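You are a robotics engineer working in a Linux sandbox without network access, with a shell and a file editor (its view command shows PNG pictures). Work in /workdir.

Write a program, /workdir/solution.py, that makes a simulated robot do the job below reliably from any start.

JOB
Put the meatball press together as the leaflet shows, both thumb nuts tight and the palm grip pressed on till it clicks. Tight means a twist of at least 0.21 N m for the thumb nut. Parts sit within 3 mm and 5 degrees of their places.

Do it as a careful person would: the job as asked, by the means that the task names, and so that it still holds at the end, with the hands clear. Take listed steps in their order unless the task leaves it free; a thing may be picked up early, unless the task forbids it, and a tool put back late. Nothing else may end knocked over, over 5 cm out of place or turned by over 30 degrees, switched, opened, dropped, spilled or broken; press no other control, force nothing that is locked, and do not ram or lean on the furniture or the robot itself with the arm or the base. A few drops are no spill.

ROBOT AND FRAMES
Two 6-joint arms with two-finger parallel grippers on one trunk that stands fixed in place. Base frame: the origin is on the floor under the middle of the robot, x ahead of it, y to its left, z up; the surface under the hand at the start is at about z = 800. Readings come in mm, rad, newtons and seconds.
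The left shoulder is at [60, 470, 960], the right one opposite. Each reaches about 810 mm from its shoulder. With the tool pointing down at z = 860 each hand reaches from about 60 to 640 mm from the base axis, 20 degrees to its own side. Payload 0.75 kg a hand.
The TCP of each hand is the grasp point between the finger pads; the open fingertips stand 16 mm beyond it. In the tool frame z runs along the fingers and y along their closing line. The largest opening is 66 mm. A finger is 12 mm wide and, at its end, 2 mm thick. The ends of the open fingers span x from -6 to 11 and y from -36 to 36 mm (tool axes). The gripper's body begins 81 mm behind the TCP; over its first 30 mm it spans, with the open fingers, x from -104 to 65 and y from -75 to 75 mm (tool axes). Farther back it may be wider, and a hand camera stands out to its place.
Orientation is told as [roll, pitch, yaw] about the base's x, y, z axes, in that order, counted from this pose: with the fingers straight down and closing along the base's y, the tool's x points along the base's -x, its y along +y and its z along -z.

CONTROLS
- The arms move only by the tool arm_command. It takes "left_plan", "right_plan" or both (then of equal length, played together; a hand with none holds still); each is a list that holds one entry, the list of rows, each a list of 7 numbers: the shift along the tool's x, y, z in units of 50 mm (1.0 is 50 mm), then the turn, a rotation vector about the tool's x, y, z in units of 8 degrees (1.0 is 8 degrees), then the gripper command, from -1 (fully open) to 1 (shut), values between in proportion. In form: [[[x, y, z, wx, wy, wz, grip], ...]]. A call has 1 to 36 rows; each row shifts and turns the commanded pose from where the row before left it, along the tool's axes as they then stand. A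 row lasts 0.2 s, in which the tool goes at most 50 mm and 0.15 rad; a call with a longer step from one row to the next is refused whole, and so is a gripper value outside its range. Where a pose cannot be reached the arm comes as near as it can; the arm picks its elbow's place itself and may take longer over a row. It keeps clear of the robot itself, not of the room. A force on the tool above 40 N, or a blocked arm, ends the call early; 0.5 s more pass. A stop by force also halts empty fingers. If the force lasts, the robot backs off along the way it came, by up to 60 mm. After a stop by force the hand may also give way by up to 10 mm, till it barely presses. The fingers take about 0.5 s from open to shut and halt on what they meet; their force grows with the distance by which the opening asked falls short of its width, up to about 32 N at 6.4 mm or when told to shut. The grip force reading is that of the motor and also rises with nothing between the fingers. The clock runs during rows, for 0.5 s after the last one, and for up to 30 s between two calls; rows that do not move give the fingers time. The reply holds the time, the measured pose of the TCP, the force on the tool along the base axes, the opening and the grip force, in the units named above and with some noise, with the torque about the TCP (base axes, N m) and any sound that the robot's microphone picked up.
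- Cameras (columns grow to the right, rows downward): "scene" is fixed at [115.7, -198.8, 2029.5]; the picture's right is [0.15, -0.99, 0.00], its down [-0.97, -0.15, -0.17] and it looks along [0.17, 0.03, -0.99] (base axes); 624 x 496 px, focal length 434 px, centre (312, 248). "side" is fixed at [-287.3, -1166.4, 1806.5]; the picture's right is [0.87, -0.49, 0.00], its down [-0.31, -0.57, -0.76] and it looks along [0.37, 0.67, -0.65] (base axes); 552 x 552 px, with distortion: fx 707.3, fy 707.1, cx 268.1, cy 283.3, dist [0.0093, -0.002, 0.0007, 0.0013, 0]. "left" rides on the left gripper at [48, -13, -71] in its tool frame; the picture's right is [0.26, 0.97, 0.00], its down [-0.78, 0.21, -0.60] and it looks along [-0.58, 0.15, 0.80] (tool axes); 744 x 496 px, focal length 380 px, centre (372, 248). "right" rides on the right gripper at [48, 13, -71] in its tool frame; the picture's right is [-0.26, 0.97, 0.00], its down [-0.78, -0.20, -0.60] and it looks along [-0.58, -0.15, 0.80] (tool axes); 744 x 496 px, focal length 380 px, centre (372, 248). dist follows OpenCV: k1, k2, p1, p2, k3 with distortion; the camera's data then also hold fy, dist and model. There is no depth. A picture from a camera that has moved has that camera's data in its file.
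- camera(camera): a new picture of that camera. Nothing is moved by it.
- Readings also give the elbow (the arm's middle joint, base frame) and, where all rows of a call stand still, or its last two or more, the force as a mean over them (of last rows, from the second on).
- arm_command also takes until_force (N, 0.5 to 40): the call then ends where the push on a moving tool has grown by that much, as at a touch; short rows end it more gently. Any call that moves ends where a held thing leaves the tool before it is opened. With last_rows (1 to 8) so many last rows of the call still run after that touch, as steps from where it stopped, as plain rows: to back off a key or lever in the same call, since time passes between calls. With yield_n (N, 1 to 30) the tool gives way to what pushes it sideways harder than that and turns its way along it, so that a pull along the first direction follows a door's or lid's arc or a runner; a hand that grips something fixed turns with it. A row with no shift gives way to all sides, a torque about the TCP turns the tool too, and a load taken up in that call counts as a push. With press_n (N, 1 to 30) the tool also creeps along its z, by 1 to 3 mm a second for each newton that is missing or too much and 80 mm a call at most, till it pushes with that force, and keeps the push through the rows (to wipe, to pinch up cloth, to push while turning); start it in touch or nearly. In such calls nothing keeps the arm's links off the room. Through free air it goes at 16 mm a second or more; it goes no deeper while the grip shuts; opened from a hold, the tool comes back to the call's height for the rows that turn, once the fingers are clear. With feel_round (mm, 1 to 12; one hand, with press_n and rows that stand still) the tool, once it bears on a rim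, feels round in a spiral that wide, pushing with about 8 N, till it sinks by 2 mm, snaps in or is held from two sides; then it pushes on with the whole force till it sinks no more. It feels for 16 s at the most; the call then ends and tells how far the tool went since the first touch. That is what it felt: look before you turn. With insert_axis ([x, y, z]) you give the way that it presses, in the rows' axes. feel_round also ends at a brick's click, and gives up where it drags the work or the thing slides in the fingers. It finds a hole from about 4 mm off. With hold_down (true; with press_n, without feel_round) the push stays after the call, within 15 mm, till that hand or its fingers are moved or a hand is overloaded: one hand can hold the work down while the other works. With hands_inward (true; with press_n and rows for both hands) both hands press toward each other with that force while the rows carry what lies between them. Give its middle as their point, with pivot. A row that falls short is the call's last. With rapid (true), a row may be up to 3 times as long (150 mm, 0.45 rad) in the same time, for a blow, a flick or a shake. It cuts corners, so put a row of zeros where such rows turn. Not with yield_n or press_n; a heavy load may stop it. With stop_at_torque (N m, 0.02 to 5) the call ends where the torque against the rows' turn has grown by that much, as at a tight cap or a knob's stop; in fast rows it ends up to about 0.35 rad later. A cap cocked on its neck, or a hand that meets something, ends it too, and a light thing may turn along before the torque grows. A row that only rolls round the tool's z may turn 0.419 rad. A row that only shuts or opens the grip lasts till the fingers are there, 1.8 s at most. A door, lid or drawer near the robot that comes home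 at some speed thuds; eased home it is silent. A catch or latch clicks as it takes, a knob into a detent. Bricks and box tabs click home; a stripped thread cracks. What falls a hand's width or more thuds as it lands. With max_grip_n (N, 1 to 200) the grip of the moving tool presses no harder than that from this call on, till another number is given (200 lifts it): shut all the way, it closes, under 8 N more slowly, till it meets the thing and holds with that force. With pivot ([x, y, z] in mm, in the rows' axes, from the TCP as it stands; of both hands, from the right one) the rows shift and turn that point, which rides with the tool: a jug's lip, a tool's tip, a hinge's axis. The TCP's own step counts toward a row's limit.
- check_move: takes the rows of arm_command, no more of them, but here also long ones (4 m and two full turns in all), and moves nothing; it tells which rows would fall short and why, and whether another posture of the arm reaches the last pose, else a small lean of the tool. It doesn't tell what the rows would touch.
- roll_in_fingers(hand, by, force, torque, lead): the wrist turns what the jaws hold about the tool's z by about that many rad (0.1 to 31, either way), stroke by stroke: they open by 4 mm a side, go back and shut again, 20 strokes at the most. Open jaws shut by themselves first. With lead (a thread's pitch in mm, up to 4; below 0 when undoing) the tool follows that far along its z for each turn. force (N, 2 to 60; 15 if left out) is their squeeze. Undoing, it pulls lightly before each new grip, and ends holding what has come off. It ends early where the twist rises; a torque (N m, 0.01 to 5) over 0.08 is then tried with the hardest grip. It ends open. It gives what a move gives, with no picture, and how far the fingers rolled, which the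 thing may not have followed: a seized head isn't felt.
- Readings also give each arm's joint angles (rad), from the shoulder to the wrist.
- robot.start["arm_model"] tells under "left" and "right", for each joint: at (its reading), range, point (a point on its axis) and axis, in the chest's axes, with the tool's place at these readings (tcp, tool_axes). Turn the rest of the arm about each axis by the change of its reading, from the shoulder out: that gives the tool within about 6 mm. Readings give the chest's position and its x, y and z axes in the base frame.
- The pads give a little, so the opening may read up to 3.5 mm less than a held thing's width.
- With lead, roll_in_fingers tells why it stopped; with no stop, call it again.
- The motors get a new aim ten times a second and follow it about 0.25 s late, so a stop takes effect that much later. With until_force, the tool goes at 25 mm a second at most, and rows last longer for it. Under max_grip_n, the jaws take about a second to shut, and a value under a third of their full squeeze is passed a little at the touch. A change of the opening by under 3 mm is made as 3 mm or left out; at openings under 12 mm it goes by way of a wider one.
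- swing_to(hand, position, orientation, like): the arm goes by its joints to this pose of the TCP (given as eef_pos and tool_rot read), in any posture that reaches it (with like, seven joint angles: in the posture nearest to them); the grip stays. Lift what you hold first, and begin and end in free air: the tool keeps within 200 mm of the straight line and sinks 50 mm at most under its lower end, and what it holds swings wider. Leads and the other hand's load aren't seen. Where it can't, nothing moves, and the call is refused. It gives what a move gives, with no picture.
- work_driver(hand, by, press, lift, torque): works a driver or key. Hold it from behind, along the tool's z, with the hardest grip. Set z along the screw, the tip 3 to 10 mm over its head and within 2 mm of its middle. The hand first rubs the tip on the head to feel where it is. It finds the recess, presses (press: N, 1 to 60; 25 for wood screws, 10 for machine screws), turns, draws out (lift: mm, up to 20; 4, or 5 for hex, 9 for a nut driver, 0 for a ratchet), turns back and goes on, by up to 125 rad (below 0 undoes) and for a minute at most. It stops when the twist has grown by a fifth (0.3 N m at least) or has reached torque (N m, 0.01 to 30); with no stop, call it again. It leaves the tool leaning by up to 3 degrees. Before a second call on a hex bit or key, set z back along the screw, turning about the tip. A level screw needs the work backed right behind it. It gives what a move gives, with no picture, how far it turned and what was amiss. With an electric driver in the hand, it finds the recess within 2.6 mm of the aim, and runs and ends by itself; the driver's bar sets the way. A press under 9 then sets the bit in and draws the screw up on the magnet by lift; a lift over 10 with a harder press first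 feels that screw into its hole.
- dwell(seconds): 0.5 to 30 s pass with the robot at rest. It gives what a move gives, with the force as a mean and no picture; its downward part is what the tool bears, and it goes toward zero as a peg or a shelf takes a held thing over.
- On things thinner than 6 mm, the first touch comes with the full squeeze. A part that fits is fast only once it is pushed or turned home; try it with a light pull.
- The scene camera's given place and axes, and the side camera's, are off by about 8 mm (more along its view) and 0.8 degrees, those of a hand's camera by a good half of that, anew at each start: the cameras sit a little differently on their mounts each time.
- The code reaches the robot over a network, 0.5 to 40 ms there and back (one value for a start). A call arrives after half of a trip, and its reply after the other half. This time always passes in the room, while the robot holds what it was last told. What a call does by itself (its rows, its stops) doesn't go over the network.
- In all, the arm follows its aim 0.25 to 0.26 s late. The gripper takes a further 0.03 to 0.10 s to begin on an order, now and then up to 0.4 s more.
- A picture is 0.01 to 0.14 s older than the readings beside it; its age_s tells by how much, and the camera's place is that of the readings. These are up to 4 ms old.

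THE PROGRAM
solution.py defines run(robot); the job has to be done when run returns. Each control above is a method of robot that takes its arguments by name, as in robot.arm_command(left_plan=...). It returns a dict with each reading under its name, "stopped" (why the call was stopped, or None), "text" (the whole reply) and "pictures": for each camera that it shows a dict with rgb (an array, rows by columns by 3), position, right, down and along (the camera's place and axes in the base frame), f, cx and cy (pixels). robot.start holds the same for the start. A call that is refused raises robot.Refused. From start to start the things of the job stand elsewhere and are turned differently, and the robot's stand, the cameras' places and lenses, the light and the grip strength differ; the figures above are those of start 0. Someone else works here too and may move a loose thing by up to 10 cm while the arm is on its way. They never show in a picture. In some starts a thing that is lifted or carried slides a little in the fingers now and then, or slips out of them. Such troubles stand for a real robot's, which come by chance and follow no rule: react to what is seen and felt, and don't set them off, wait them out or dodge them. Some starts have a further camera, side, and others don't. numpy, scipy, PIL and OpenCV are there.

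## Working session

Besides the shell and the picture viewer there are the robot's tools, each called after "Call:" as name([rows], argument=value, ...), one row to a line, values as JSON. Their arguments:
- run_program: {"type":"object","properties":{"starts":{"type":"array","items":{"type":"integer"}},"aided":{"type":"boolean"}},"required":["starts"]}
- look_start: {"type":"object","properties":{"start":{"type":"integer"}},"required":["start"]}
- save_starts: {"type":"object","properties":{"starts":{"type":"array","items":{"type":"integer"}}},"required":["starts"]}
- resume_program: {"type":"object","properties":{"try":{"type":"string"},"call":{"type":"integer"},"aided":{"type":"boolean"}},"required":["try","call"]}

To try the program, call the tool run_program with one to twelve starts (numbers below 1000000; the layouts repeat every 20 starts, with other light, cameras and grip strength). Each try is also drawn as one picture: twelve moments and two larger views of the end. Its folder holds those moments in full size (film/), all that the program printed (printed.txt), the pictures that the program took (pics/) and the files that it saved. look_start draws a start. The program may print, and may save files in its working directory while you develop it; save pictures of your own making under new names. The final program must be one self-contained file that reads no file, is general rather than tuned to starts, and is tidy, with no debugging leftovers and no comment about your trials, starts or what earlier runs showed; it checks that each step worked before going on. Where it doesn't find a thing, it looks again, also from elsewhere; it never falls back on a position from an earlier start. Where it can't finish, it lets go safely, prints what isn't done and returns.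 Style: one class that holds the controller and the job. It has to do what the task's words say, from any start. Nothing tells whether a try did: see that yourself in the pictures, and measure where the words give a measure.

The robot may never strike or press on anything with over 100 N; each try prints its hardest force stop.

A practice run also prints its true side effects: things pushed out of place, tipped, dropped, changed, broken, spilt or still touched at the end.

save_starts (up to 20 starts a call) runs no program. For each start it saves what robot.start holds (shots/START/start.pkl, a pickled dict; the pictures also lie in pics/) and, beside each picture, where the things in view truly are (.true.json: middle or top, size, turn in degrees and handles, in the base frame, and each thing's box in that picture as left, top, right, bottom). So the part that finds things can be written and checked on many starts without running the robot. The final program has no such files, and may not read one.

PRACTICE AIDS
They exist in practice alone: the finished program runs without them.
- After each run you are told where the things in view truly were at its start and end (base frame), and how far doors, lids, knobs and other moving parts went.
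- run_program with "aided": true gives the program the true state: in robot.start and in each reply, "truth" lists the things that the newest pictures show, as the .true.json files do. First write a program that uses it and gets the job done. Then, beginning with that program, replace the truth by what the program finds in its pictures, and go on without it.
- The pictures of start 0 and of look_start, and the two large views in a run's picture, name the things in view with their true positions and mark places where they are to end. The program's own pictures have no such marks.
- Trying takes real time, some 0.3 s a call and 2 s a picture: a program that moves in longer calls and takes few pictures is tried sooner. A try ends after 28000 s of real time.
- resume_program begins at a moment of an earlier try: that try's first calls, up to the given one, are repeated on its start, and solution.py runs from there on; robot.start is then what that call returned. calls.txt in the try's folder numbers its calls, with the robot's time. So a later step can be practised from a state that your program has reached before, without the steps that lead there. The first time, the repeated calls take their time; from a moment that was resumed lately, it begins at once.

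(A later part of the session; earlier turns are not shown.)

```bash
cd /workdir/dev; cat src/30_plan.py src/35_views.py src/40_belief.py
```

```text
    # ------------------------------------------------------------ keeping clear

    def balls(self, hand, angles, opening, hold=None):
        """Centres (for each set of readings) and radii of balls that cover an arm, with a part that it holds."""
        local = hand_balls(hand, opening)
        if hold:
            cover = thing_balls(hold.kind)
            local = np.vstack([local, np.c_[hold.pose[0] + cover[:, :3] @ hold.pose[1].T, cover[:, 3]]])
        position, axes = self.tool_pose(hand, angles)
        origins = SHOULDER[hand] + links(angles)[0]
        t = np.linspace(0, 1, 8)[:, None]
        limbs = [origins[:, 2:3] + t * (origins[:, 4:5] - origins[:, 2:3]), origins[:, :1] + t[4:] * (origins[:, 2:3] - origins[:, :1])]
        centres = np.concatenate([position[:, None] + local[:, :3] @ np.swapaxes(axes, 1, 2), *limbs], 1)
        return centres.astype(np.float32), np.r_[local[:, 3], [45] * 12].astype(np.float32)

    def obstacles(self, skip=()):
        """Pairs of a pose and the pieces that stand there."""
        found = [((np.zeros(3), np.eye(3)), ROBOT_STAND), (self.board.pose, SURROUNDINGS + [UNSEEN_PARTS] * (not self.surveyed)),
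                 (onto(self.board.pose, (LEAFLET_FOOT, spin(1, LEAFLET_LEAN))), [LEAFLET])]
        return found + [(item.pose, solids(item.kind)) for item in [self.base] + self.parts
                        if not item.hand and not any(item is other for other in skip)]

    def clearance(self, hand, angles, opening, hold=None, skip=(), others=None):
        """The least gap (counted up to 30 mm) between an arm and everything else, the other arm being at these readings."""
        gaps = np.full(len(angles), -100.)
        reached = ~np.isnan(angles).any(1)
        if not reached.any():
            return gaps
        centres, radii = self.balls(hand, angles[reached], opening, hold)
        groups = [np.arange(len(radii) - 12), np.arange(len(radii) - 12, len(radii))]
        least = np.full(len(centres), 30.)
        for group in groups:
            middle = centres[:, group].mean(1)
            span = (np.linalg.norm(centres[:, group] - middle[:, None], axis=2) + radii[group]).max() + 30
            for (position, axes), pieces in self.obstacles(skip):
                for piece in pieces:
                    if piece.centre[2] > 700 and group is groups[1]:
                        continue
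                    near = (distance_to(piece, (middle - position) @ axes) < span) & (least > 0)
                    if near.any():
                        points = (centres[near][:, group] - position.astype(np.float32)) @ axes.astype(np.float32)
                        least[near] = np.minimum(least[near], (distance_to(piece, points) - radii[group]).min(1))
        for readings in [self.joints(OTHER[hand])] if others is None else others:
            theirs, sizes = self.balls(OTHER[hand], readings[None], self.width(OTHER[hand]), self.arm[OTHER[hand]].held)
            apart = np.linalg.norm(centres[:, ::-3, None] - theirs[0, ::-3], axis=3) - radii[::-3, None] - sizes[::-3]
            least = np.minimum(least, apart.min((1, 2)) - 20)
        folded = (angles[reached, 4] > 1.65) & (np.abs(angles[reached, 5]) > 1.9)
        gaps[reached] = np.where(folded, -100, least)
        return gaps

    def route(self, hand, goal, opening):
        """The corners of a short way through joint space that keeps clear of everything."""
        arm = self.arm[hand]
        start = arm.goal
        ends = self.clearance(hand, np.array([start, goal]), opening, arm.held)
        weights = np.array([500, 450, 350, 120, 180, 60])
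        lift = np.array([0, -1, .15, 0, .5, 0])
        ways = [[start, goal]]
        for first in (0, .1, .2, .3, .45, .6):
            for second in (0, .1, .2, .3, .45, .6):
                ways.append([start, start + first * lift, goal + second * lift, goal])
        for _ in range(120):
            stray = self.rng.normal(0, [.15, .15, .25, .3, .3, .3], (2, 6)) + self.rng.uniform(0, .7, (2, 1)) * lift
            ways.append([start, start + self.rng.uniform(0, .4) * (goal - start) + stray[0],
                         goal + self.rng.uniform(0, .4) * (start - goal) + stray[1], goal])
        ways = [np.clip(way, np.minimum(JOINT_LOW, start), np.maximum(JOINT_HIGH, start)) for way in ways]
        lengths = [np.linalg.norm(np.diff(way, axis=0) * weights, axis=1) for way in ways]
        best, best_gap = None, -np.inf
        for index in np.argsort([length.sum() for length in lengths]):
            marks = np.r_[0, np.cumsum(lengths[index] + 1e-6)]
            along = np.linspace(0, marks[-1], int(3 + marks[-1] / 16))
            samples = np.stack([np.interp(along, marks, column) for column in ways[index].T], 1)
            wanted = np.minimum(22, np.minimum(ends[0] - 2 + along / 6, ends[1] - 2 + (marks[-1] - along) / 6))
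            for stride in (5, 1):
                gap = (self.clearance(hand, samples[::stride], opening, arm.held) - wanted[::stride]).min()
                if gap < max(best_gap, -14):
                    break
            else:
                best, best_gap = ways[index], gap
                if gap >= 0:
                    break
        if best is None:
            raise self.Trouble(f'the {hand} arm has no free way')
        return best

    def travel(self, hand, goal, opening=None):
        """Takes an arm through free air to the given readings."""
        arm = self.arm[hand]
        opening = arm.opening if opening is None else opening
        corners = self.route(hand, goal, max(opening, self.width(hand)))
        pace = (22., .07) if arm.held else (32., .085)
        path = [self.sweep(hand, a, b, *pace) for a, b in zip(corners, corners[1:]) if np.abs(b - a).max() > 1e-6]
        path = np.vstack([*path, goal, goal])
        self.follow(hand, path, [opening] * len(path))

    # ------------------------------------------------------------ choosing grips

    @staticmethod
    def grip_poses(sort, heading, tilt, roll):
        """Tool poses in a part's axes that put the pads on it, the fingertips no deeper than the part allows."""
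        axes = attitude(heading, tilt, roll)
        corners = np.array([[-1.5, 0, 16], [8.3, 0, 16]])
        lowest = corners[np.argmin((axes @ corners.T)[..., 2, :], -1)]
        drop = -apply(axes, lowest - PAD)[..., 2]
        share = np.clip((sort.grip_at - sort.tip_floor) / drop, 0, 1)[..., None]
        return UP * sort.grip_at - apply(axes, lowest + share * (PAD - lowest) + [0, sort.offset, 0]), axes

    def rate_poses(self, hand, stages, skip):
        """The cost of each of a set of tool paths, given as stages of (positions, axes, opening)."""
        gap, cost = np.full(len(stages[0][0]), 12.), 0
        for position, axes, opening in stages:
            angles = self.readings_for(hand, position, axes)
            angles[gap < 0] = np.nan
            gap = np.minimum(gap, self.clearance(hand, angles, opening, skip=skip, others=()))
            room = np.minimum(angles - JOINT_LOW, JOINT_HIGH - angles)
            cost = np.maximum(cost, (np.maximum(.3 - room, 0)**2).sum(1) * 40 + .3 * angles[:, 3]**2 + .1 * angles[:, 5]**2)
        return np.where(gap > -2, cost + 12 / (np.maximum(gap, 0) + .5), np.inf)

    def rate_picks(self, hand, part, grips):
        """The cost of taking a part with each of these grips."""
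        position, axes = onto(part.pose, grips)
        wide = min(part.kind.width + 14, FULL_OPENING)
        stages = [(position - back * axes[..., 2], axes, wide) for back in (0, 15, 30, APPROACH)]
        return self.rate_poses(hand, stages + [(position + UP * rise, axes, part.kind.width) for rise in (20, 45)], [part])

    def rate_placings(self, hand, part, seat, grips):
        """The cost of lowering a part onto its seat with each of these grips, and of leaving it there."""
        position, axes = onto(self.seat_pose(seat), grips)
        loose = min(part.kind.width + 9, FULL_OPENING)
        stages = [(position + UP * rise, axes, part.kind.width) for rise in np.linspace(seat.drop + 14, 0, 5)[:-1]]
        return self.rate_poses(hand, [(position - back * axes[..., 2] + UP * 2, axes, loose) for back in (0, 20, 45)] + stages, [part])

    def seat_pose(self, seat):
        return onto(self.base.pose, (np.array([0, seat.y, seat.z]), np.eye(3)))

    def choose_grip(self, parts, seats, hands=HANDS):
        """The best way to take one of these parts to one of these seats."""
        sort = parts[0].kind
        headings = np.arange(-180, 180, 10) if sort.headings is None else np.r_[sort.headings, np.add(sort.headings, 180)]
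        tilts = np.arange(10, 71, 5)
        roll, tilt, heading = (np.radians(grid.ravel()) for grid in np.meshgrid((0, 180), tilts, headings, indexing='ij'))
        grips = self.grip_poses(sort, heading, tilt, roll)
        liking = ((np.degrees(tilt) - sort.tilt) / 12)**2 + roll / np.pi
        best = Record(cost=np.inf)
        for hand in hands:
            picks = [self.rate_picks(hand, part, grips) for part in parts]
            for seat in seats if np.isfinite(picks).any() else ():
                placing = self.rate_placings(hand, parts[0], seat, grips)
                if sort.headings is None:
                    placing = np.repeat(placing.reshape(-1, len(headings)).min(1), len(headings))
                else:
                    placing = np.repeat(placing.reshape(-1, 2, len(sort.headings)).min(1, keepdims=True), 2, 1).ravel()
                for part, picking in zip(parts, picks):
                    cost = picking + placing + liking
                    i = np.argmin(cost)
                    if cost[i] < best.cost:
                        best = Record(cost=cost[i], hand=hand, part=part, seat=seat, grip=(grips[0][i], grips[1][i]),
                                      style=np.degrees([heading[i], tilt[i], roll[i]]))
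        return best

    # ------------------------------------------------------------ choosing views

    def viewpoint(self, hand, target, distance, slope, bearing=None, best_roll=0., skip=(), others=None):
        """Readings at which a hand's camera has a free view of target, from about that far and that steeply (degrees)."""
        arm = self.arm[hand]
        if bearing is None:
            bearing = bearing_of(target - SHOULDER[hand])
        swing, dip, far, roll = (grid.ravel() for grid in np.meshgrid(
            np.radians(np.arange(-90, 91, 15)), np.radians(np.clip(slope + np.array([-24, -12, 0, 12, 24]), 0, 90)),
            distance * np.array([.85, 1, 1.25, 1.6]), np.radians(np.arange(-120, 121, 30))))
        sight = attitude(bearing + swing, np.pi / 2 - dip, roll)
        axes = sight @ spin(1, .36) @ spin(0, .14 * SIDE[hand])
        eyes = target - sight[..., 2] * far[:, None]
        angles = self.readings_for(hand, eyes - axes @ arm.eye[0], axes)
        room = np.minimum(angles - JOINT_LOW, JOINT_HIGH - angles)
        cost = ((swing / .6)**2 + ((np.degrees(dip) - slope) / 15)**2 + (np.log(far / distance) / .25)**2 + (roll - best_roll)**2
                + (np.maximum(.3 - room, 0)**2).sum(1) * 30 + .15 * ((angles - arm.goal)**2).sum(1))
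        order = np.argsort(cost)[:min(np.isfinite(cost).sum(), 400)]
        order = order[self.clearance(hand, angles[order], FULL_OPENING, others=others) > 16][:60]
        if not len(order):
            return None
        rays = target + (eyes[order] - target)[:, None] * np.linspace(.12, 1, 30)[:, None]
        other = self.arm[OTHER[hand]]
        centres, radii = self.balls(OTHER[hand], self.joints(OTHER[hand])[None], other.opening)
        gap = (np.linalg.norm(rays[:, :, None] - centres[0, ::2], axis=3) - radii[::2]).min((1, 2))
        for (position, frame), pieces in self.obstacles(skip)[2:]:
            for piece in pieces:
                gap = np.minimum(gap, distance_to(piece, (rays - position) @ frame).min(1) + 12 * (piece.half[0] < 6))
        return angles[order[np.argmin(cost[order] + np.clip(15 - gap, 0, 20) / 4)]]

    def park(self, hand):
        """Draws an arm back, up and to its own side."""
        rest = self.readings_for(hand, SHOULDER[hand] + [190, -60 * SIDE[hand], 190], attitude(-.3 * SIDE[hand], .3))
        if np.abs(self.arm[hand].goal - rest).max() > .08:
            self.travel(hand, rest)


    # ------------------------------------------------------------ what is known, and how well

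    def new_unknowns(self, spreads):
        """Adds unknowns to the common covariance and tells where they are in it."""
        first = len(self.spread)
        self.spread = np.pad(self.spread, (0, len(spreads)))
        self.spread[first:, first:] = np.diag(np.square(spreads))
        return slice(first, len(self.spread))

    def new_thing(self, sort, pose, spreads):
        """A thing; while a hand holds it, its pose is counted in that hand's tool frame."""
        return Record(kind=sort, pose=pose, slot=self.new_unknowns(spreads), hand=None, seat=None)

    def pose_of(self, item):
        return onto(self.tool_pose(item.hand), item.pose) if item.hand else item.pose

    def reset(self, item, pose, spreads, follows=None, about=None):
        """Gives a thing a new pose, known up to these spreads beyond what is unknown of the thing that it follows."""
        item.pose = pose
        step = np.eye(len(self.spread))
        step[item.slot] = 0
        if follows:
            step[item.slot, follows.slot] = carry(pose[0] - follows.pose[0])
        self.spread = step @ self.spread @ step.T
        self.loosen([item], spreads, about)

    def loosen(self, items, spreads, about=None):
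        """Allows for these things having moved together by about that much."""
        about = items[0].pose[0] if about is None else about
        effect = np.zeros((len(self.spread), 6))
        for item in items:
            effect[item.slot] = carry(item.pose[0] - about) * spreads
        self.spread += effect @ effect.T

    def forget_play(self, hand, angles):
        """What was learnt about the joints' play holds less, the farther they have moved since."""
        arm = self.arm[hand]
        keep = np.exp(-.03 - np.linalg.norm(angles - arm.last_seen) / .25)
        index = np.r_[arm.slot][PLAY]
        arm.errors[PLAY] *= keep
        self.spread[index] *= keep
        self.spread[:, index] *= keep
        self.spread[index, index] += (1 - keep**2) * ARM_SPREAD[PLAY]**2
        arm.last_seen = angles

    def arm_slopes(self, hand, pose_at, about, angles=None):
        """How a pose on an arm twists about a point with each unknown."""
        arm = self.arm[hand]
        steps = np.diag(ARM_SPREAD * 1e-3)
        positions, axes = pose_at(hand, angles, arm.errors + np.vstack([0 * ARM_SPREAD, steps]))
        slopes = np.zeros((6, len(self.spread)))
        slopes[:, arm.slot] = np.c_[positions[1:] - positions[0], turn_vector(axes[1:] @ axes[0].T)].T / steps.diagonal()
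        return carry(about - positions[0]) @ slopes

    def thing_slopes(self, item):
        """How a thing twists with each unknown."""
        slopes, axes = np.zeros((6, len(self.spread))), np.eye(3)
        if item.hand:
            slopes, axes = self.arm_slopes(item.hand, self.tool_pose, self.pose_of(item)[0]), self.tool_pose(item.hand)[1]
        slopes[:, item.slot] = np.kron(np.eye(2), axes)
        return slopes

    def correct(self, slopes, prior, fit, final=True):
        """Takes a fitted twist, which depends on the unknowns by these slopes, into all that is known."""
        gain = np.linalg.solve(prior, slopes @ self.spread).T
        change = gain @ fit.twist
        for arm in self.arm.values():
            arm.errors = arm.errors + change[arm.slot]
        for item in [self.board, self.base] + self.parts:
            item.pose = twisted(item.pose, change[item.slot])
        if final:
            self.spread -= gain @ (prior - fit.spread) @ gain.T
            self.spread = (self.spread + self.spread.T) / 2

    # ------------------------------------------------------------ looking

    def blockers(self, item=None):
        """The pieces that may hide a thing, with their poses."""
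        return [([piece for piece in other.kind.shape if piece.hides], self.pose_of(other))
                for other in [self.base] + self.parts if other is not item]

    def view_from(self, hand):
        """A new picture from a hand, with the readings that go with it."""
        view = prepare(self.robot.camera(camera=hand)['pictures'][hand])
        view.hand, view.angles, view.opening = hand, self.joints(hand), self.width(hand)
        centres, radii = self.balls(OTHER[hand], self.joints(OTHER[hand])[None], self.width(OTHER[hand]))
        view.balls = np.c_[centres[0], radii]
        return view

    def observe_fingers(self, views):
        """Finds from a hand's own fingertips how its camera is mounted."""
        hand, origin = views[0].hand, (np.zeros(3), np.eye(3))
        for final in (False, True)[len(views) == 1:]:
            mount = twisted(self.arm[hand].eye, self.arm[hand].errors[MOUNT])
            slopes = np.zeros((6, len(self.spread)))
            slopes[:, self.arm[hand].slot][:, MOUNT] = -carry(-mount[0])
            prior = slopes @ self.spread @ slopes.T + FIT_FLOOR
            own = [Record(**{**vars(view), 'eye': mount, 'balls': view.balls[:0]}) for view in views]
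            fit = best_alignment(own, finger_outline, origin, prior, (), self.rng)
            if fit.quality > .4 and fit.surprise < 40:
                self.correct(slopes, prior, fit, final)
        return fit

    def cover_fingers(self, view):
        """Rules out the part of a view that the hand's own fingers take up."""
        mount = twisted(self.arm[view.hand].eye, self.arm[view.hand].errors[MOUNT])
        covered = np.zeros(view.free.shape, np.uint8)
        for side in (-1, 1):
            corners = np.array([(x, side * (view.opening / 2 + y), z) for z, x0, x1, y0, y1 in FINGER[:5]
                                for x, y in ((x0, y0), (x1, y0), (x0, y1), (x1 - .25 * (y1 - y0), y1))])
            cv2.fillConvexPoly(covered, cv2.convexHull(project(view, corners, mount).astype(np.int32)), 1)
        view.free &= cv2.dilate(covered, np.ones((7, 7), np.uint8)) == 0

    def observe(self, view, item):
        """Fits a thing to a view. A good fit corrects all that is known."""
        for last in (False, False, True):
            view.eye, pose = self.eye_pose(view.hand, view.angles), self.pose_of(item)
            if not in_view(view, pose[0] + pose[1][:, 2] * item.kind.height / 2, np.hypot(item.kind.radius, item.kind.height / 2)):
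                return Record(good=False, quality=0., count=0., support=0., surprise=0.)
            slopes = self.thing_slopes(item) - self.arm_slopes(view.hand, self.eye_pose, pose[0], view.angles)
            prior = slopes @ self.spread @ slopes.T + FIT_FLOOR
            fit = best_alignment([view], partial(outline, item.kind), pose, prior, self.blockers(item), self.rng)
            fit.good = fit.quality > .25 and fit.support * fit.quality > 1.5 + .4 * min(fit.blur, 12) and fit.surprise < 45
            final = last or not fit.good or item is not self.base or np.linalg.norm(fit.twist * [1, 1, 1, 300, 300, 300]) < 10
            if fit.good:
                self.correct(slopes, prior, fit, final)
            if final:
                view.eye = self.eye_pose(view.hand, view.angles)
                return fit

    def look(self, hand, *wanted):
        """Takes a picture and fits the base, the board, the parts nearby and at last the wanted things to it."""
        view = self.view_from(hand)
        if not self.arm[hand].held:
            view.fingers = self.observe_fingers([view])
        self.cover_fingers(view)
        for each in HANDS:
            self.forget_play(each, self.joints(each))
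        eye = self.eye_pose(hand)[0]
        others = [part for part in self.parts if not part.hand and not any(part is item for item in wanted)
                  and np.linalg.norm(part.pose[0] - eye) < 330]
        for item in [self.base, self.board] + others + list(wanted):
            item.fit = self.observe(view, item)
        return view

    # ------------------------------------------------------------ finding things

    def likely_places(self, sort, views, low, high):
        """The resting poses within a stretch of the board at which the views suit a part best."""
        step = np.clip(sort.radius / 7, 2.5, 6)
        cell = 22 * step
        yaws = [0.] if sort.round else np.arange(0, np.pi, 1.3 * step / sort.radius)
        square = np.stack(np.meshgrid(*[np.arange(0, cell - 1, step)] * 2), -1).reshape(-1, 2)
        found = []
        for corner in product(np.arange(low[0], high[0], cell), np.arange(low[1], high[1], cell)):
            places = corner + square[(corner + square <= high).all(1)]
            middle = onto(self.board.pose, (np.r_[places.mean(0), sort.height / 2], np.eye(3)))[0]
            seeing = [view for view in views if in_view(view, middle, cell / 3) and np.linalg.norm(view.eye[0] - middle) < 480 + cell / 2]
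            for yaw in yaws if seeing else ():
                poses = onto(self.board.pose, resting_poses(sort, places, yaw))
                total, shown = np.sum([contrast(view, sort, poses, .6 * step) for view in seeing], 0)
                scores = total / (shown + .5)
                found += [(scores[i], poses[0][i], poses[1][i]) for i in np.argsort(-scores)[:12]]
        best = []
        for score, position, axes in sorted(found, key=lambda entry: -entry[0]):
            if score > .1 and len(best) < 7 and all(np.linalg.norm(position - other[0]) > .7 * sort.radius for other in best):
                best.append((position, axes))
        return best

    def candidates(self, sort, views, low, high):
        """Fits of a sort of part to the views, wherever it may stand within a stretch of the board."""
        fits = []
        for pose in self.likely_places(sort, views, low, high):
            lean = .01 + .07 * (pose[1][2, 2] < .999 or not sort.round or abs(pose[0][2] - self.base.pose[0][2]) > 1)
            prior = np.diag([*[2 + sort.radius / 25] * 2, 30 * lean, lean, lean, .001 if sort.round else .05])**2
            near = [view for view in views if np.linalg.norm(view.eye[0] - pose[0]) < 520]
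            fit = best_alignment(near, partial(outline, sort), pose, prior, self.blockers(), self.rng)
            if fit.count:
                fit.kind, fit.pose, fit.merit = sort, twisted(pose, fit.twist), fit.support / (fit.count + 30) - fit.surprise / 300
                fits.append(fit)
        return fits

    def overlaps(self, sort, pose):
        """Whether a part at this pose would share its room with a known thing."""
        cover = thing_balls(sort)
        centres = pose[0] + cover[:, :3] @ pose[1].T
        return any((distance_to(piece, (centres - item.pose[0]) @ item.pose[1]) < .4 * cover[:, 3]).any()
                   for item in [self.base] + self.parts if not item.hand for piece in solids(item.kind))

    def find(self, sorts, views, least, low=(-140, -425), high=(155, 440)):
        """Adds the parts of these sorts (one entry for each part) that the views show, and returns the sorts not found."""
        for view in views:
            view.eye = self.eye_pose(view.hand, view.angles)
        missing = list(sorts)
        fits = [fit for sort in {sort.name: sort for sort in sorts}.values() for fit in self.candidates(sort, views, low, high)]
        self.last_fits = fits
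        for fit in sorted(fits, key=lambda fit: -fit.merit):
            same = [i for i, sort in enumerate(missing) if sort is fit.kind]
            if same and fit.merit > least and not self.overlaps(fit.kind, fit.pose):
                missing.pop(same[0])
                self.parts.append(self.new_thing(fit.kind, fit.pose, np.sqrt(fit.spread.diagonal()) + [1, 1, .2, 0, 0, .005]))
        return missing

    def study(self, views):
        """Learns from the first views how the arms truly stand, and where the base and the board are."""
        for hand in HANDS:
            self.observe_fingers([view for view in views if view.hand == hand])
        for view in views:
            self.cover_fingers(view)
            self.forget_play(view.hand, view.angles)
            view.fits = [self.observe(view, item) for item in (self.base, self.board)]
```

```bash
cd /workdir/dev; cat src/45_search.py src/50_handling.py src/60_nuts.py src/70_job.py src/99_tail.py
```

```text
    def tour(self, hand, stops, take_view):
        """Takes a hand's camera to these stops (see SURVEY) and yields its views."""
        for x, y, distance, slope, swing, roll, opening in stops:
            target = onto(self.board.pose, (np.array([x, y * SIDE[hand], 20]), np.eye(3)))[0]
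            bearing = bearing_of(target - SHOULDER[hand]) + swing * SIDE[hand]
            angles = self.viewpoint(hand, target, distance, slope, bearing, roll * SIDE[hand], self.parts)
            if angles is not None:
                self.travel(hand, angles, opening)
                yield take_view(hand)

    def survey(self):
        """Finds the board, the base and the loose parts."""
        self.board = self.new_thing(BOARD, None, [3, 3, .05, 1e-4, 1e-4, .005])
        self.base = self.new_thing(BASE, None, [3, 3, .1, 3e-4, 3e-4, .02])
        self.board.pose = rectangle_in(prepare(self.reply['pictures']['scene']), BOARD, *BOARD_REGION)[0]
        self.base.pose = raised(self.board.pose, BOARD_FLOOR)
        for hand in HANDS:
            self.park(hand)
        scene = prepare(self.robot.camera(camera='scene')['pictures']['scene'])
        self.board.pose, blue = rectangle_in(scene, BOARD, *BOARD_REGION)
        self.base.pose, red = rectangle_in(scene, BASE, self.board.pose[0] + UP * BOARD_FLOOR, (60, 300))
        if min(blue, red) < .2:
            raise self.Trouble('the base on its board was not found')
        self.loosen([self.board, self.base], [15, 15, 0, 0, 0, .014])
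        views = []
        for hand in HANDS:
            views += self.tour(hand, SURVEY, self.view_from)
            self.park(hand)
        self.study(views)
        self.surveyed = not self.find(self.unknown_parts(), views, .2)

    def unknown_parts(self):
        """The sort of each part whose whereabouts are not known."""
        sorts = [seat.kind for step in self.steps for seat in step]
        for part in self.parts:
            sorts.pop([sort.name for sort in sorts].index(part.kind.name))
        return sorts

    def forget(self, part):
        """Gives up a part's place; the search for it will begin there."""
        self.last_known = (self.pose_of(part)[0] - self.board.pose[0]) @ self.board.pose[1]
        self.parts = [other for other in self.parts if other is not part]
        self.surveyed = False
        if part.hand:
            self.arm[part.hand].held = None

    def search(self):
        """Looks from ever more places for the parts whose whereabouts are not known."""
        x, y = self.last_known[:2]
        nearest = 'left' if y > 0 else 'right'
        close = [(x - 40, abs(y), 300, 70, 0, 0, FULL_OPENING), (x - 30, abs(y), 260, 50, .5, .3, FULL_OPENING)]
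        views = []
        for hand, stops in ((nearest, close), (nearest, SURVEY), (OTHER[nearest], SURVEY)):
            self.park(OTHER[hand])
            views += self.tour(hand, stops, self.look)
            limits = ((x - 130, y - 130), (x + 130, y + 130)) if stops is close else ()
            self.surveyed = not self.find(self.unknown_parts(), views, .2 if hand != nearest else .3, *limits)
            if self.surveyed:
                return
        raise self.Trouble('not found: ' + ', '.join(sort.name for sort in self.unknown_parts()))

    # ------------------------------------------------------------ taking a part

    def holds(self, hand, sort):
        return abs(self.width(hand) - sort.width + 1) < min(4.5, .6 * sort.width)

    def confirm_hold(self, plan):
        if not self.holds(plan.hand, plan.part.kind):
            self.forget(plan.part)
            raise self.Trouble(f'the {plan.part.kind.name} is not in the fingers')

    def take(self, plan):
        """Grips a part and lifts it."""
        hand, part, sort = plan.hand, plan.part, plan.part.kind
        self.park(OTHER[hand])
        self.travel(hand, self.reach(hand, backed(onto(part.pose, plan.grip), APPROACH)), min(sort.width + 14, FULL_OPENING))
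        self.loosen([part], [3, 3, .2, .003, .003, 0 if sort.round else .03])
        self.look(hand, part)
        if not part.fit.good:
            self.forget(part)
            raise self.Trouble(f'the {sort.name} is not where it was')
        self.settle(hand, backed(onto(part.pose, plan.grip), APPROACH), across=2.5, along=2.5)
        self.slide(hand, onto(part.pose, plan.grip), 8)
        self.look(hand, part)
        self.settle(hand, onto(part.pose, plan.grip), across=1, along=1)
        self.grip(hand, 0, 4)
        self.arm[hand].goal, plan.origin = self.joints(hand), part.pose
        position, axes = onto(inverse(self.tool_pose(hand)), part.pose)
        position[1] = sort.offset - axes[1, 2] * sort.grip_at
        self.reset(part, (position, axes), [1.5, .7, 1.5, .02, .03, .02], about=PAD)
        part.hand, self.arm[hand].held = hand, part
        self.confirm_hold(plan)
        self.slide(hand, raised(self.tool_pose(hand), 45), 8)
        self.inspect(plan, [hand])

    def inspect(self, plan, hands):
        """Measures, through these hands' cameras, how a part lies in the fingers and how it stands to the press."""
        self.confirm_hold(plan)
        self.loosen([plan.part], [2.5, .2, 2.5, .01, .07, .01], PAD)
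        seen = False
        for hand in hands:
            self.look(hand, plan.part)
            seen |= plan.part.fit.good
        return seen

    # ------------------------------------------------------------ fitting it

    def height(self, part):
        return self.pose_of(part)[0][2] - self.base.pose[0][2]

    def aim(self, plan, height):
        """The tool's pose with the held part upright at this height, in line with the thing that guides it."""
        point = onto(plan.guide.pose, (np.array([0, plan.seat.y, height - self.height(plan.guide)]), np.eye(3)))[0]
        return onto((point, self.base.pose[1] @ spin(2, plan.yaw)), inverse(plan.part.pose))

    def guide(self, sort):
        return self.base if sort is BASE else next(part for part in self.parts if part.kind is sort)

    def allow_for_touch(self):
        """The press stands loose and its parts have play, so each touch may shift them."""
        fitted = [part for part in self.parts if part.seat]
        self.loosen([self.base] + fitted, [1.2, 1.2, 0, 0, 0, .012])
        for part in fitted:
            self.loosen([part], [.3, .3, .1, .004, .004, 0 if part.kind.round else .004])

    def bring(self, plan):
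        """Carries a part to above its seat, and takes the other hand's camera to where it sees that from the side."""
        hand, seat, part = plan.hand, plan.seat, plan.part
        yaws = np.radians(np.arange(0, 360, 10 if part.kind.round else 180))
        costs = self.rate_placings(hand, part, seat, onto((np.zeros(3), spin(2, yaws)), inverse(part.pose)))
        if np.isinf(costs.min()):
            raise self.Trouble(f'the {part.kind.name} cannot be fitted as it lies in the fingers')
        plan.yaw, plan.guide = yaws[costs.argmin()], self.guide(seat.gates[0][0])
        stages = [self.reach(hand, self.aim(plan, seat.z + rise)) for rise in np.linspace(seat.drop + 14, 0, 3)]
        self.travel(hand, stages[0])
        target = self.seat_pose(seat)[0] + UP * (.35 * seat.drop + 8)
        across = bearing_of(self.tool_pose(hand)[1][:, 2]) + SIDE[hand] * np.pi / 2
        natural = bearing_of(target - SHOULDER[OTHER[hand]])
        angles = self.viewpoint(OTHER[hand], target, 190 + .4 * seat.drop, 25, natural + .5 * wrap(across - natural, np.pi), 0, [self.base], stages)
        plan.watchers = [hand]
        if angles is not None:
            self.travel(OTHER[hand], angles, FULL_OPENING)
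            plan.watchers = [OTHER[hand], hand]

    def line_up(self, plan, height):
        """Brings a held part over its guide, by sight."""
        ends = [0] if plan.part.kind.round else POSTS
        for _ in range(3):
            points = [onto(plan.part.pose, (np.array([0, y, 0]), np.eye(3)))[0] for y in ends]
            miss = self.miss(plan.hand, self.aim(plan, height), points)
            self.settle(plan.hand, self.aim(plan, height), points, .5 + .2 * (len(ends) - 1))
            if (miss < [1.5, 3]).all():
                return
            self.inspect(plan, plan.watchers)

    def wiggle(self, plan, start, end, radius):
        """Lowers a held part from one height to another in small circles."""
        rows = np.arange(1, 23)
        circles = spin(2, rows * 2 * np.pi / 7)[..., 0] * radius * np.minimum(1, np.minimum(rows / 4, (22 - rows) / 3))[:, None]
        position, axes = self.aim(plan, start)
        positions = position + circles + np.minimum(rows / 19, 1)[:, None] * (self.aim(plan, end)[0] - position)
        self.follow(plan.hand, self.reach(plan.hand, (positions, np.broadcast_to(axes, (len(rows), 3, 3)))), touching=True)
        self.allow_for_touch()

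    def relax(self, hand):
        """Takes the load off whatever the tool touches."""
        self.slide(hand, raised(self.tool_pose(hand), .5), touching=True)

    def thread(self, plan, entry):
        """Gets a held part onto or into its guide, which begins at this height."""
        low, enough = max(entry - 14, plan.seat.z - 4), max(entry - 7, plan.seat.z + 2.5)
        for _ in range(4):
            self.inspect(plan, plan.watchers)
            self.line_up(plan, entry + 6)
            for start, radius in ((entry + 5, 1.2), (low, 2.5)):
                self.wiggle(plan, start, low, radius)
                if self.height(plan.part) < enough:
                    break
            self.inspect(plan, plan.watchers)
            if self.height(plan.part) < enough:
                return
            self.slide(plan.hand, raised(self.tool_pose(plan.hand), entry + 9 - self.height(plan.part)), 5)
        raise self.Trouble(f'the {plan.part.kind.name} does not go on')

    def lower(self, plan):
        """Takes a held part all the way down to its seat."""
        seat = plan.seat
        for sort, entry in seat.gates:
            plan.guide = self.guide(sort)
            if entry < self.height(plan.part) - 16:
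                self.slide(plan.hand, self.aim(plan, entry + 8), 5)
            self.thread(plan, entry)
        if self.height(plan.part) > seat.z + 1.5:
            self.slide(plan.hand, self.aim(plan, seat.z - 4), 8, touching=True)
            self.allow_for_touch()
        for radius in (1.2, 2.5, None):
            self.confirm_hold(plan)
            if self.height(plan.part) < seat.z + 2.5:
                return
            if radius:
                self.wiggle(plan, self.height(plan.part) - 2, seat.z - 4, radius)
        raise self.Trouble(f'the {plan.part.kind.name} sticks above its seat')

    def let_go(self, hand, pose, spreads):
        """Opens the fingers round a part, which then has about this pose, and draws the hand back."""
        part = self.arm[hand].held
        self.relax(hand)
        self.grip(hand, min(part.kind.width + 9, FULL_OPENING), 3)
        self.arm[hand].held = part.hand = None
        self.reset(part, pose, spreads, self.base)
        self.back_off(hand)

    def release(self, plan):
        """Leaves a part on its seat."""
        part, seat = plan.part, plan.seat
        pose = self.seat_pose(seat)[0] - UP * seat.sinks, self.base.pose[1] @ spin(2, plan.yaw)
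        self.let_go(plan.hand, pose, [1, 1, 1, .012, .012, 0 if part.kind.round else .008])
        part.seat, seat.part = seat, part
        self.allow_for_touch()
        for hand in plan.watchers:
            self.look(hand, part)

    def put_back(self, plan):
        """Returns a held part to where it was taken from."""
        hand, part = plan.hand, plan.part
        if np.linalg.norm((self.pose_of(part)[0] - self.seat_pose(plan.seat)[0])[:2]) < 15:
            self.slide(hand, raised(self.tool_pose(hand), max(plan.seat.z + plan.seat.drop + 14 - self.height(part), 0)), 8)
        self.park(OTHER[hand])
        self.travel(hand, self.reach(hand, raised(onto(plan.origin, inverse(part.pose)), 35)))
        self.inspect(plan, [hand])
        self.slide(hand, raised(onto(plan.origin, inverse(part.pose)), -2), 5, touching=True)
        self.let_go(hand, plan.origin, [2, 2, .5, .01, .01, 0 if part.kind.round else .03])

    def back_off(self, hand):
        self.slide(hand, raised(backed(self.tool_pose(hand), 45), 3), 8)

    def press_home(self, plan):
        """Pushes the held palm grip down, ever harder, till it clicks."""
        self.relax(plan.hand)
        place = self.arm[plan.hand].goal
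        for push in np.arange(8, 44, 3):
            moved = self.follow(plan.hand, [place] * 3, touching=True, push=push)
            clicked = any(word in self.reply['text'].partition('heard:')[2] for word in ('snap', 'click'))
            if clicked or not moved:
                break
        self.follow(plan.hand, [self.joints(plan.hand)] * 4, touching=True)
        if not clicked:
            raise self.Trouble('the palm grip does not click')

    # ------------------------------------------------------------ tightening the nuts

    def on_nut(self, nut, height, headings, tilt):
        """Tool poses that grip a nut, at this height on its post, from these headings."""
        headings = np.asarray(headings, float)
        grips = self.grip_poses(NUT, headings, np.full(headings.shape, tilt), np.zeros(headings.shape))
        return onto(self.base.pose, (grips[0] + [0, nut.seat.y, 0] + np.multiply.outer(height, UP), grips[1]))

    def choose_strokes(self, nut):
        """The hand, the tilt and the headings for the longest and easiest strokes on a nut."""
        headings, best = np.radians(np.arange(180, -181, -6)), Record(cost=np.inf)
        for hand, tilt in product(HANDS, np.radians([28, 35, 45])):
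            stages = [(*backed(self.on_nut(nut, height, headings, tilt), back), 42) for height, back in ((NUT_HOME, 0), (nut.seat.z, 20))]
            costs = self.rate_poses(hand, stages, [nut])
            for steps in (5, 4, 3, 2):
                windows = np.lib.stride_tricks.sliding_window_view(costs, 4 * steps + 1)
                cost = windows.mean(1) + .5 * windows.max(1) + 12 / steps + ((np.degrees(tilt) - NUT.tilt) / 12)**2
                if cost.min() < best.cost:
                    best = Record(cost=cost.min(), hand=hand, tilt=tilt, headings=headings[cost.argmin():][:4 * steps + 1:4], free=[])
        if np.isinf(best.cost):
            raise self.Trouble('no hand can turn the thumb nut')
        return best

    def swing(self, nut, start, end):
        """Turns the hand round a nut from one heading to another, and tells the twist (N m) that then works against tightening."""
        strokes = nut.strokes
        share = np.r_[eased(int(1 + abs(end - start) / .1)), 1]
        self.follow(strokes.hand, self.reach(strokes.hand, self.on_nut(nut, strokes.height, start + share * (end - start), strokes.tilt)), touching=True)
        lever = (self.tool_pose(strokes.hand)[0] - self.seat_pose(nut.seat)[0]) / 1000
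        return self.reply[strokes.hand + '_moment'][2] + np.cross(lever, self.reply[strokes.hand + '_force'])[2]

    def stroke(self, nut):
        """Grips a nut, turns it on and lets go. Tells whether it is tight."""
        strokes, hand = nut.strokes, nut.strokes.hand
        self.settle(hand, self.on_nut(nut, strokes.height, strokes.headings[0], strokes.tilt), across=.8, along=1)
        self.grip(hand, 0, 4)
        if not self.holds(hand, NUT):
            raise self.Trouble('the fingers missed the thumb nut')
        heading, twists, rise = strokes.headings[0], [], 0.
        while heading > strokes.headings[-1] + .01 and rise < NUT_TWIST:
            wanted = heading - .08 if rise > .1 or strokes.snug else strokes.headings[strokes.headings < heading - .01][0]
            twists.append(self.swing(nut, heading, wanted))
            heading = wanted
            if len(strokes.free) > 1:
                rise = twists[-1] - np.interp(-heading, -strokes.headings[1:], np.median(strokes.free, 0))
        strokes.snug = rise > .1
        if len(twists) == len(strokes.headings) - 1 and not strokes.snug:
            strokes.free.append(twists)
        strokes.height = max(strokes.height - THREAD_PITCH * (strokes.headings[0] - heading) / (2 * np.pi), NUT_HOME + .3)
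        self.grip(hand, 42)
        if rise < NUT_TWIST:
            self.swing(nut, heading, strokes.headings[0])
        self.arm[hand].goal = self.joints(hand)
        return rise >= NUT_TWIST

    def tighten(self, nut):
        """Runs a nut down its post, stroke by stroke, till it is tight."""
        if not hasattr(nut, 'strokes'):
            nut.strokes = self.choose_strokes(nut)
            nut.strokes.height, nut.strokes.snug = nut.seat.z, False
        strokes, hand = nut.strokes, nut.strokes.hand
        self.park(OTHER[hand])
        first = self.on_nut(nut, strokes.height, strokes.headings[0], strokes.tilt)
        self.travel(hand, self.reach(hand, backed(first, 40)), 42)
        self.look(hand, nut)
        self.slide(hand, self.on_nut(nut, strokes.height, strokes.headings[0], strokes.tilt))
        for count in range(int(60 / np.ptp(strokes.headings))):
            if count % 5 == 0:
                self.look(hand, nut)
            tight = self.stroke(nut)
            self.allow_for_touch()
            self.reset(nut, raised(self.seat_pose(nut.seat), strokes.height - nut.seat.z), [.4, .4, .7, .01, .01, 0], self.base)
            if tight:
                return self.back_off(hand)
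        raise self.Trouble('a thumb nut does not get tight')

    # ------------------------------------------------------------ the job

    def fit_part(self, seats):
        """Fits a loose part to one of these seats."""
        if self.unknown_parts():
            self.search()
        self.plan = plan = self.choose_grip([part for part in self.parts if part.kind is seats[0].kind and not part.seat], seats)
        if np.isinf(plan.cost):
            raise self.Trouble(f'there is no way to grip the {seats[0].kind.name}')
        self.take(plan)
        self.bring(plan)
        self.lower(plan)
        if plan.part.kind is PALM_GRIP:
            self.press_home(plan)
        self.release(plan)

    def recover(self):
        """Frees the hands after a step that went wrong."""
        for hand in HANDS:
            part = self.arm[hand].held
            if part and self.holds(hand, part.kind):
                self.put_back(self.plan)
            elif part:
                self.forget(part)
            if self.clearance(hand, self.joints(hand)[None], self.width(hand))[0] < 10:
                self.grip(hand, min(self.width(hand) + 10, FULL_OPENING))
                self.back_off(hand)

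    def attempt(self, action, *arguments):
        """Does a step, and does it anew where it goes wrong."""
        for left in range(3, -1, -1):
            try:
                return action(*arguments)
            except self.Trouble as trouble:
                print('Trouble:', trouble)
                self.recover()
                if not left:
                    raise

    def assemble(self):
        for step in self.steps:
            while free := [seat for seat in step if not seat.part]:
                self.attempt(self.fit_part, free)
            if step[0].kind is NUT and not self.tight:
                for seat in step + step[:1]:
                    self.attempt(self.tighten, seat.part)
                self.tight = True

    def finish(self):
        self.assemble()
        for hand in HANDS:
            self.park(hand)

    def work(self):
        self.survey()
        self.finish()

def run(robot):
    PressAssembler(robot).work()
```

```bash
cd /workdir/dev; cat dev.py ed.py build.py tr.py calls.py off.py; ls /workdir/runs | tail -8; ls /workdir/runs/029_start1 | head -30
```

```text
import pickle,time,sys,traceback,os
from press import *
import press
np.set_printoptions(precision=1,suppress=True,linewidth=200)
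KINDS={'catch cup':CUP,'short spacer':SHORT_SPACER,'cradle plate':CRADLE,'brass die':DIE,'seal ring':RING,'press barrel':BARREL,'press plunger':PLUNGER,'long spacer':LONG_SPACER,'bridge bar':BRIDGE,'thumb nut':NUT,'palm grip':PALM_GRIP}
def _kinds(): return {k:v for k,v in vars(press).items() if isinstance(v,Record) and hasattr(v,'shape') and hasattr(v,'mass')}
class _P(pickle.Pickler):
    def persistent_id(s,o):
        if isinstance(o,Record) and hasattr(o,'mass'):
            for k,v in _kinds().items():
                if v is o: return k
class _U(pickle.Unpickler):
    def persistent_load(s,k): return _kinds()[k]
def f1(v): return '('+','.join(f'{x:.1f}' for x in v).replace('-0.0','0').replace('.0','')+')'
class Tap:
    def __init__(s,robot,n=0): s.r=robot; s.start=robot.start; s.Refused=robot.Refused; s.n=n; s.log=[]; s.truth=robot.start.get('truth',[]); s.last=None
    def __getattr__(s,k):
        def f(**a):
            s.n+=1; r=getattr(s.r,k)(**a)
            if k=='camera': s.last=r
            s.log.append((s.n,k,a,{**r,'pictures':{c:{x:y for x,y in p.items() if x!='rgb'} for c,p in r.get('pictures',{}).items()}}))
            if r.get('truth'): s.truth=r['truth']
            if r.get('stopped'): print(f'  #{s.n} STOPPED',r['stopped'])
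            if 'heard' in r.get('text',''): print(f'  #{s.n} HEARD',r['text'].partition('heard:')[2][:60].split('\n')[0])
            return r
        return f
class Dev(PressAssembler):
    saving=True
    def save(s,name,**extra):
        if s.saving:
            with open(name,'wb') as f: _P(f).dump(({k:v for k,v in s.__dict__.items() if k!='robot'},extra))
    def error(s,item):
        T=s.robot.truth; b=[t for t in T if t['name']=='press base']
        if b: s.tb=b[0]
        c=[t for t in T if KINDS.get(t['name']) is item.kind]
        if not c or not hasattr(s,'tb'): return ''
        P,R=s.pose_of(item); mine=(P+R[:,2]*item.kind.height/2-s.base.pose[0])@s.base.pose[1]
        rel=[(np.array(t['centre'])-[*s.tb['centre'][:2],809])@spin(2,np.radians(s.tb['yaw']+90)) for t in c]
        i=np.argmin([np.linalg.norm(r-mine) for r in rel])
        return f'at{f1(mine)} e{f1(mine-rel[i])} t{np.degrees(np.arccos(min(R[2,2],1))):.0f}/{c[i]["tilt"]}'
    def look(s,hand,*wanted):
        n=s.robot.n+1; s.save(f'look_{n}.pkl',hand=hand,wanted=wanted); t0=time.time()
        v=super().look(hand,*wanted)
        q=lambda f:f'{f.quality*100:.0f}/{f.support:.0f}/s{f.surprise:.0f}'+('' if f.good else '!') if f.count else '-'
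        bad=[f'{p.kind.name}:{q(p.fit)}' for p in s.parts if hasattr(p,'fit') and p.fit.count>25 and not p.fit.good and p not in wanted and getattr(p.fit,'told',0)==0]
        for p in s.parts:
            if hasattr(p,'fit'): p.fit.told=1
        print(f'  #{n} {hand[0]} B{q(s.base.fit)}',*[f'{q(w.fit)} {s.error(w)}' for w in wanted],*bad,flush=True)
        return v
    def view_from(s,hand):
        v=super().view_from(hand); v.n=s.robot.n; return v
    def state(s,h,tag):
        r=s.reply; print(f'  #{s.robot.n} {tag} F{f1(r[h+"_force"])} w{r[h+"_grip_width"]}',flush=True)
    def wiggle(s,plan,start,end,radius):
        super().wiggle(plan,start,end,radius); s.state(plan.hand,f'wiggle {radius} to {end:.0f}: {s.height(plan.part):.1f}')
    def release(s,plan):
        s.state(plan.hand,f'release at {s.height(plan.part):.1f}'); super().release(plan)
    def take(s,plan):
        print(f'== {plan.part.kind.name} {plan.hand} {f1(plan.style)} y{plan.seat.y:.0f} cost {plan.cost:.1f} #{s.robot.n} t{s.reply["time"]:.0f} real {time.time()-T0:.0f}',flush=True); super().take(plan)
    def fit_part(s,seats):
        s.save(f'state_{s.robot.n}.pkl'); super().fit_part(seats)
    def tighten(s,nut):
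        s.save(f'state_{s.robot.n}.pkl'); print(f'== tighten y{nut.seat.y} #{s.robot.n} real {time.time()-T0:.0f}'); super().tighten(nut); print('   ',nut.strokes.hand,np.degrees(nut.strokes.tilt),np.degrees(nut.strokes.headings))
    def swing(s,nut,a,b):
        t=super().swing(nut,a,b)
        if b<a: s.tw.append(t)
        return t
    def stroke(s,nut):
        s.tw=[]; r=super().stroke(nut); c=[t for t in s.robot.truth if t['name']=='thumb nut' and abs(t['centre'][1]-nut.pose[0][1])<30]
        print(f'    #{s.robot.n}',' '.join(f'{t*100:.0f}' for t in s.tw),*[(t['foot_top_z'][0]-809,t['yaw']) for t in c],f'{nut.strokes.height:.1f}',flush=True); return r
    def find(s,sorts,views,*a):
        s.save(f'find_{s.robot.n}.pkl',sorts=sorts,views=[Record(n=v.n,hand=v.hand,angles=v.angles,opening=v.opening,balls=v.balls) for v in views],a=a)
        n=len(s.parts); m=super().find(sorts,views,*a); t=s.robot.truth
        if len(sorts)==14: s.robot.truth=s.robot.start.get('truth',[])
        for p in s.parts[n:]: print('  found',p.kind.name,max(f'{f.merit:.2f}' for f in s.last_fits if f.pose is p.pose),s.error(p))
        s.robot.truth=t; s.last_fits=None; print('  missing',[k.name for k in m],f'real {time.time()-T0:.0f}',flush=True); return m
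T0=time.time()
def load_state(path,robot,cls=Dev):
    d,extra=_U(open(path,'rb')).load(); b=cls.__new__(cls); b.__dict__.update(d); b.robot=robot; return b,Record(**extra)
def guarded(f,n=0):
    def run(robot):
        t=Tap(robot,n)
        try: f(t)
        except Exception: traceback.print_exc(file=sys.stdout)
        print(f'end #{t.n} real {time.time()-T0:.0f}'); pickle.dump(t.log,open('log.pkl','wb'))
    return run
run=guarded(lambda t:Dev(t).work())
def resumed(path,n):
    def f(t):
        b,_=load_state(f'/workdir/runs/{path}/state_{n}.pkl',t); b.reply=t.start; b.finish()
    return guarded(f,n)
def sub(p,a,b,n=1):
    p='/workdir/dev/src/'+[f for f in __import__('os').listdir('/workdir/dev/src') if f.startswith(p)][0] if p[0].isdigit() else p
    t=open(p).read(); assert a in t,(p,a); open(p,'w').write(t.replace(a,b) if n==0 else t.replace(a,b,n))
def redo(p,name,new):
    """replace a whole def"""
    import re,os
    p='/workdir/dev/src/'+[f for f in os.listdir('/workdir/dev/src') if f.startswith(p)][0]
    L=open(p).read().split('\n'); i=[k for k,l in enumerate(L) if l.lstrip().startswith(f'def {name}(')][0]; ind=len(L[i])-len(L[i].lstrip()); j=i+1
    while j<len(L) and (not L[j].strip() or len(L[j])-len(L[j].lstrip())>ind): j+=1
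    while not L[j-1].strip(): j-=1
    open(p,'w').write('\n'.join(L[:i]+(new.strip('\n').split('\n') if new else [])+L[j+(not new):]))
import glob,sys
def build():
    t=''.join(open(f).read() for f in sorted(glob.glob('/workdir/dev/src/*.py')))
    open('/workdir/dev/press.py','w').write(t); return t
if __name__=='__main__':
    t=build()
    if len(sys.argv)>1 and sys.argv[1]=='final': open('/workdir/solution.py','w').write(t)
    elif len(sys.argv)>1: open('/workdir/solution.py','w').write(f"import sys\nsys.path.insert(0,'/workdir/dev')\nfrom {sys.argv[1]} import run\n")
import sys,re,glob,os
d=glob.glob(f'/workdir/runs/{sys.argv[1]}*')[0]; f=d+'/trace.txt' if os.path.exists(d+'/trace.txt') else d+'/printed.txt'
a,b=int(sys.argv[2]),int(sys.argv[3]); n=0
for l in open(f):
    m=re.search(r'#(\d+)',l); n=int(m.group(1)) if m else n
    if a<=n<=b: print(l.rstrip()[:170])
from off import *
R=Run(sys.argv[1]); a,b=int(sys.argv[2]),int(sys.argv[3])
for n,k,arg,r in R.log:
    if a<=n<=b and k!='camera':
        h='left' if 'left_plan' in arg else 'right'; rows=np.array(arg[h+'_plan'][0])
        print(n,h[0],len(rows),f'{r["time"]:.1f}','p',f1(r[h+'_eef_pos']),'F',f1(r[h+'_force']),'M',r[h+'_moment'],'w',r[h+'_grip_width'],r[h+'_grip_force'],'sum',f1(rows[:,:3].sum(0)*50),'STOP' if r['stopped'] else '')
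"""offline replays of looks and finds of a run"""
from dev import *
import glob,json
from sheet import sheet
class Run:
    def __init__(s,name):
        s.dir=glob.glob(f'/workdir/runs/{name}*')[0]; s.log=pickle.load(open(s.dir+'/log.pkl','rb'))
        cams=[e for e in s.log if e[1]=='camera']; files=sorted((f for f in glob.glob(s.dir+'/pics/*.png') if not os.path.basename(f).startswith('000')),key=lambda f:int(os.path.basename(f).split('_')[0]))
        files=files[len(files)-len(cams):]
        s.cam={e[0]:(e,f) for e,f in zip(cams,files)}
        assert all(f.endswith(e[2]['camera']+'.png') for e,f in s.cam.values()),'picture order'
        s.looks=sorted(int(f.split('_')[-1][:-4]) for f in glob.glob(s.dir+'/look_*.pkl'))
    def reply(s,n):
        e,f=s.cam[n]; h=e[2]['camera']; return {**e[3],'pictures':{h:{**e[3]['pictures'][h],'rgb':cv2.imread(f)[...,::-1].copy()}}}
    def rgb(s,n): return cv2.imread(s.cam[n][1])[...,::-1].copy()
    def robot(s,n):
        T=[e[3]['truth'] for e in s.log if e[0]<=n and e[3].get('truth')]
        r=Record(n=n-1,truth=T[-1] if T else [],start={'truth':T[0] if T else []})
        def camera(camera): r.n+=1; return s.reply(n)
        r.camera=camera; return r
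    def state(s,n,kind='look'):
        b,e=load_state(f'{s.dir}/{kind}_{n}.pkl',s.robot(n)); b.saving=False; return b,e
    def look(s,n):
        b,e=s.state(n); v=b.look(e.hand,*e.wanted); v.rgb=s.rgb(n); return b,e,v
    def find(s,n):
        b,e=s.state(n,'find'); views=[]
        for o in e.views:
            v=prepare(s.reply(o.n)['pictures'][o.hand]); v.__dict__.update(vars(o)); v.rgb=s.rgb(o.n); b.cover_fingers(v); v.eye=b.eye_pose(v.hand,v.angles); views.append(v)
        return b,e,views
def draw(view,fits,scale=1):
    im=cv2.resize((255*(view.rgb/255.)**.75).astype(np.uint8),None,fx=scale,fy=scale,interpolation=cv2.INTER_CUBIC)
    c,_=cv2.findContours(cv2.resize(view.free.astype(np.uint8),im.shape[1::-1],interpolation=0),cv2.RETR_LIST,cv2.CHAIN_APPROX_NONE); cv2.drawContours(im,c,-1,(120,0,120),1)
    for f in fits:
        if hasattr(f,'edges'):
            for u,w in zip(f.edges.pixels,f.shares):
                cv2.circle(im,tuple((((u+.5)*scale-.5)*16).astype(int)),14,((0,255,0) if w>.2 else (255,0,255)) if getattr(f,'good',1) else ((255,128,0) if w>.2 else (255,0,0)),-1,cv2.LINE_AA,4)
    return im
if __name__=='__main__':
    # off.py RUN looks [crop px] [cols]
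    R=Run(sys.argv[1]); ims=[]; ns=list(eval(sys.argv[2])); crop=int(sys.argv[3]) if len(sys.argv)>3 else 0
    for n in ns:
        b,e,v=R.look(n); fits=[i.fit for i in [b.base,b.board]+b.parts if hasattr(i,'fit') and (i in e.wanted or i in (b.base,b.board) or not i.hand and np.linalg.norm(i.pose[0]-v.eye[0])<330)]
        if crop:
            k=500/crop; im=draw(v,fits,k); w=e.wanted[0]; P,Q=b.pose_of(w); c=project(v,P+Q[:,2]*w.kind.height/2)*k
            ims.append(cv2.getRectSubPix(im,(500,500),tuple(map(float,c))))
        else: ims.append(draw(v,fits))
    sheet(ims,'/workdir/v/a.png',int(sys.argv[4]) if len(sys.argv)>4 else (3 if crop else 2),1,ns)
027_start7
027_start8
027_start9
028_start8
029_start0
029_start1
029_start3
029_start8
calls.txt
film
film.png
find_313.pkl
find_33.pkl
log.pkl
look_100.pkl
look_1001.pkl
look_1002.pkl
look_101.pkl
look_1015.pkl
look_1016.pkl
look_107.pkl
look_108.pkl
look_112.pkl
look_115.pkl
look_119.pkl
look_123.pkl
look_124.pkl
look_129.pkl
look_130.pkl
look_132.pkl
look_133.pkl
look_138.pkl
look_139.pkl
look_142.pkl
look_145.pkl
look_150.pkl
look_154.pkl
look_155.pkl
```

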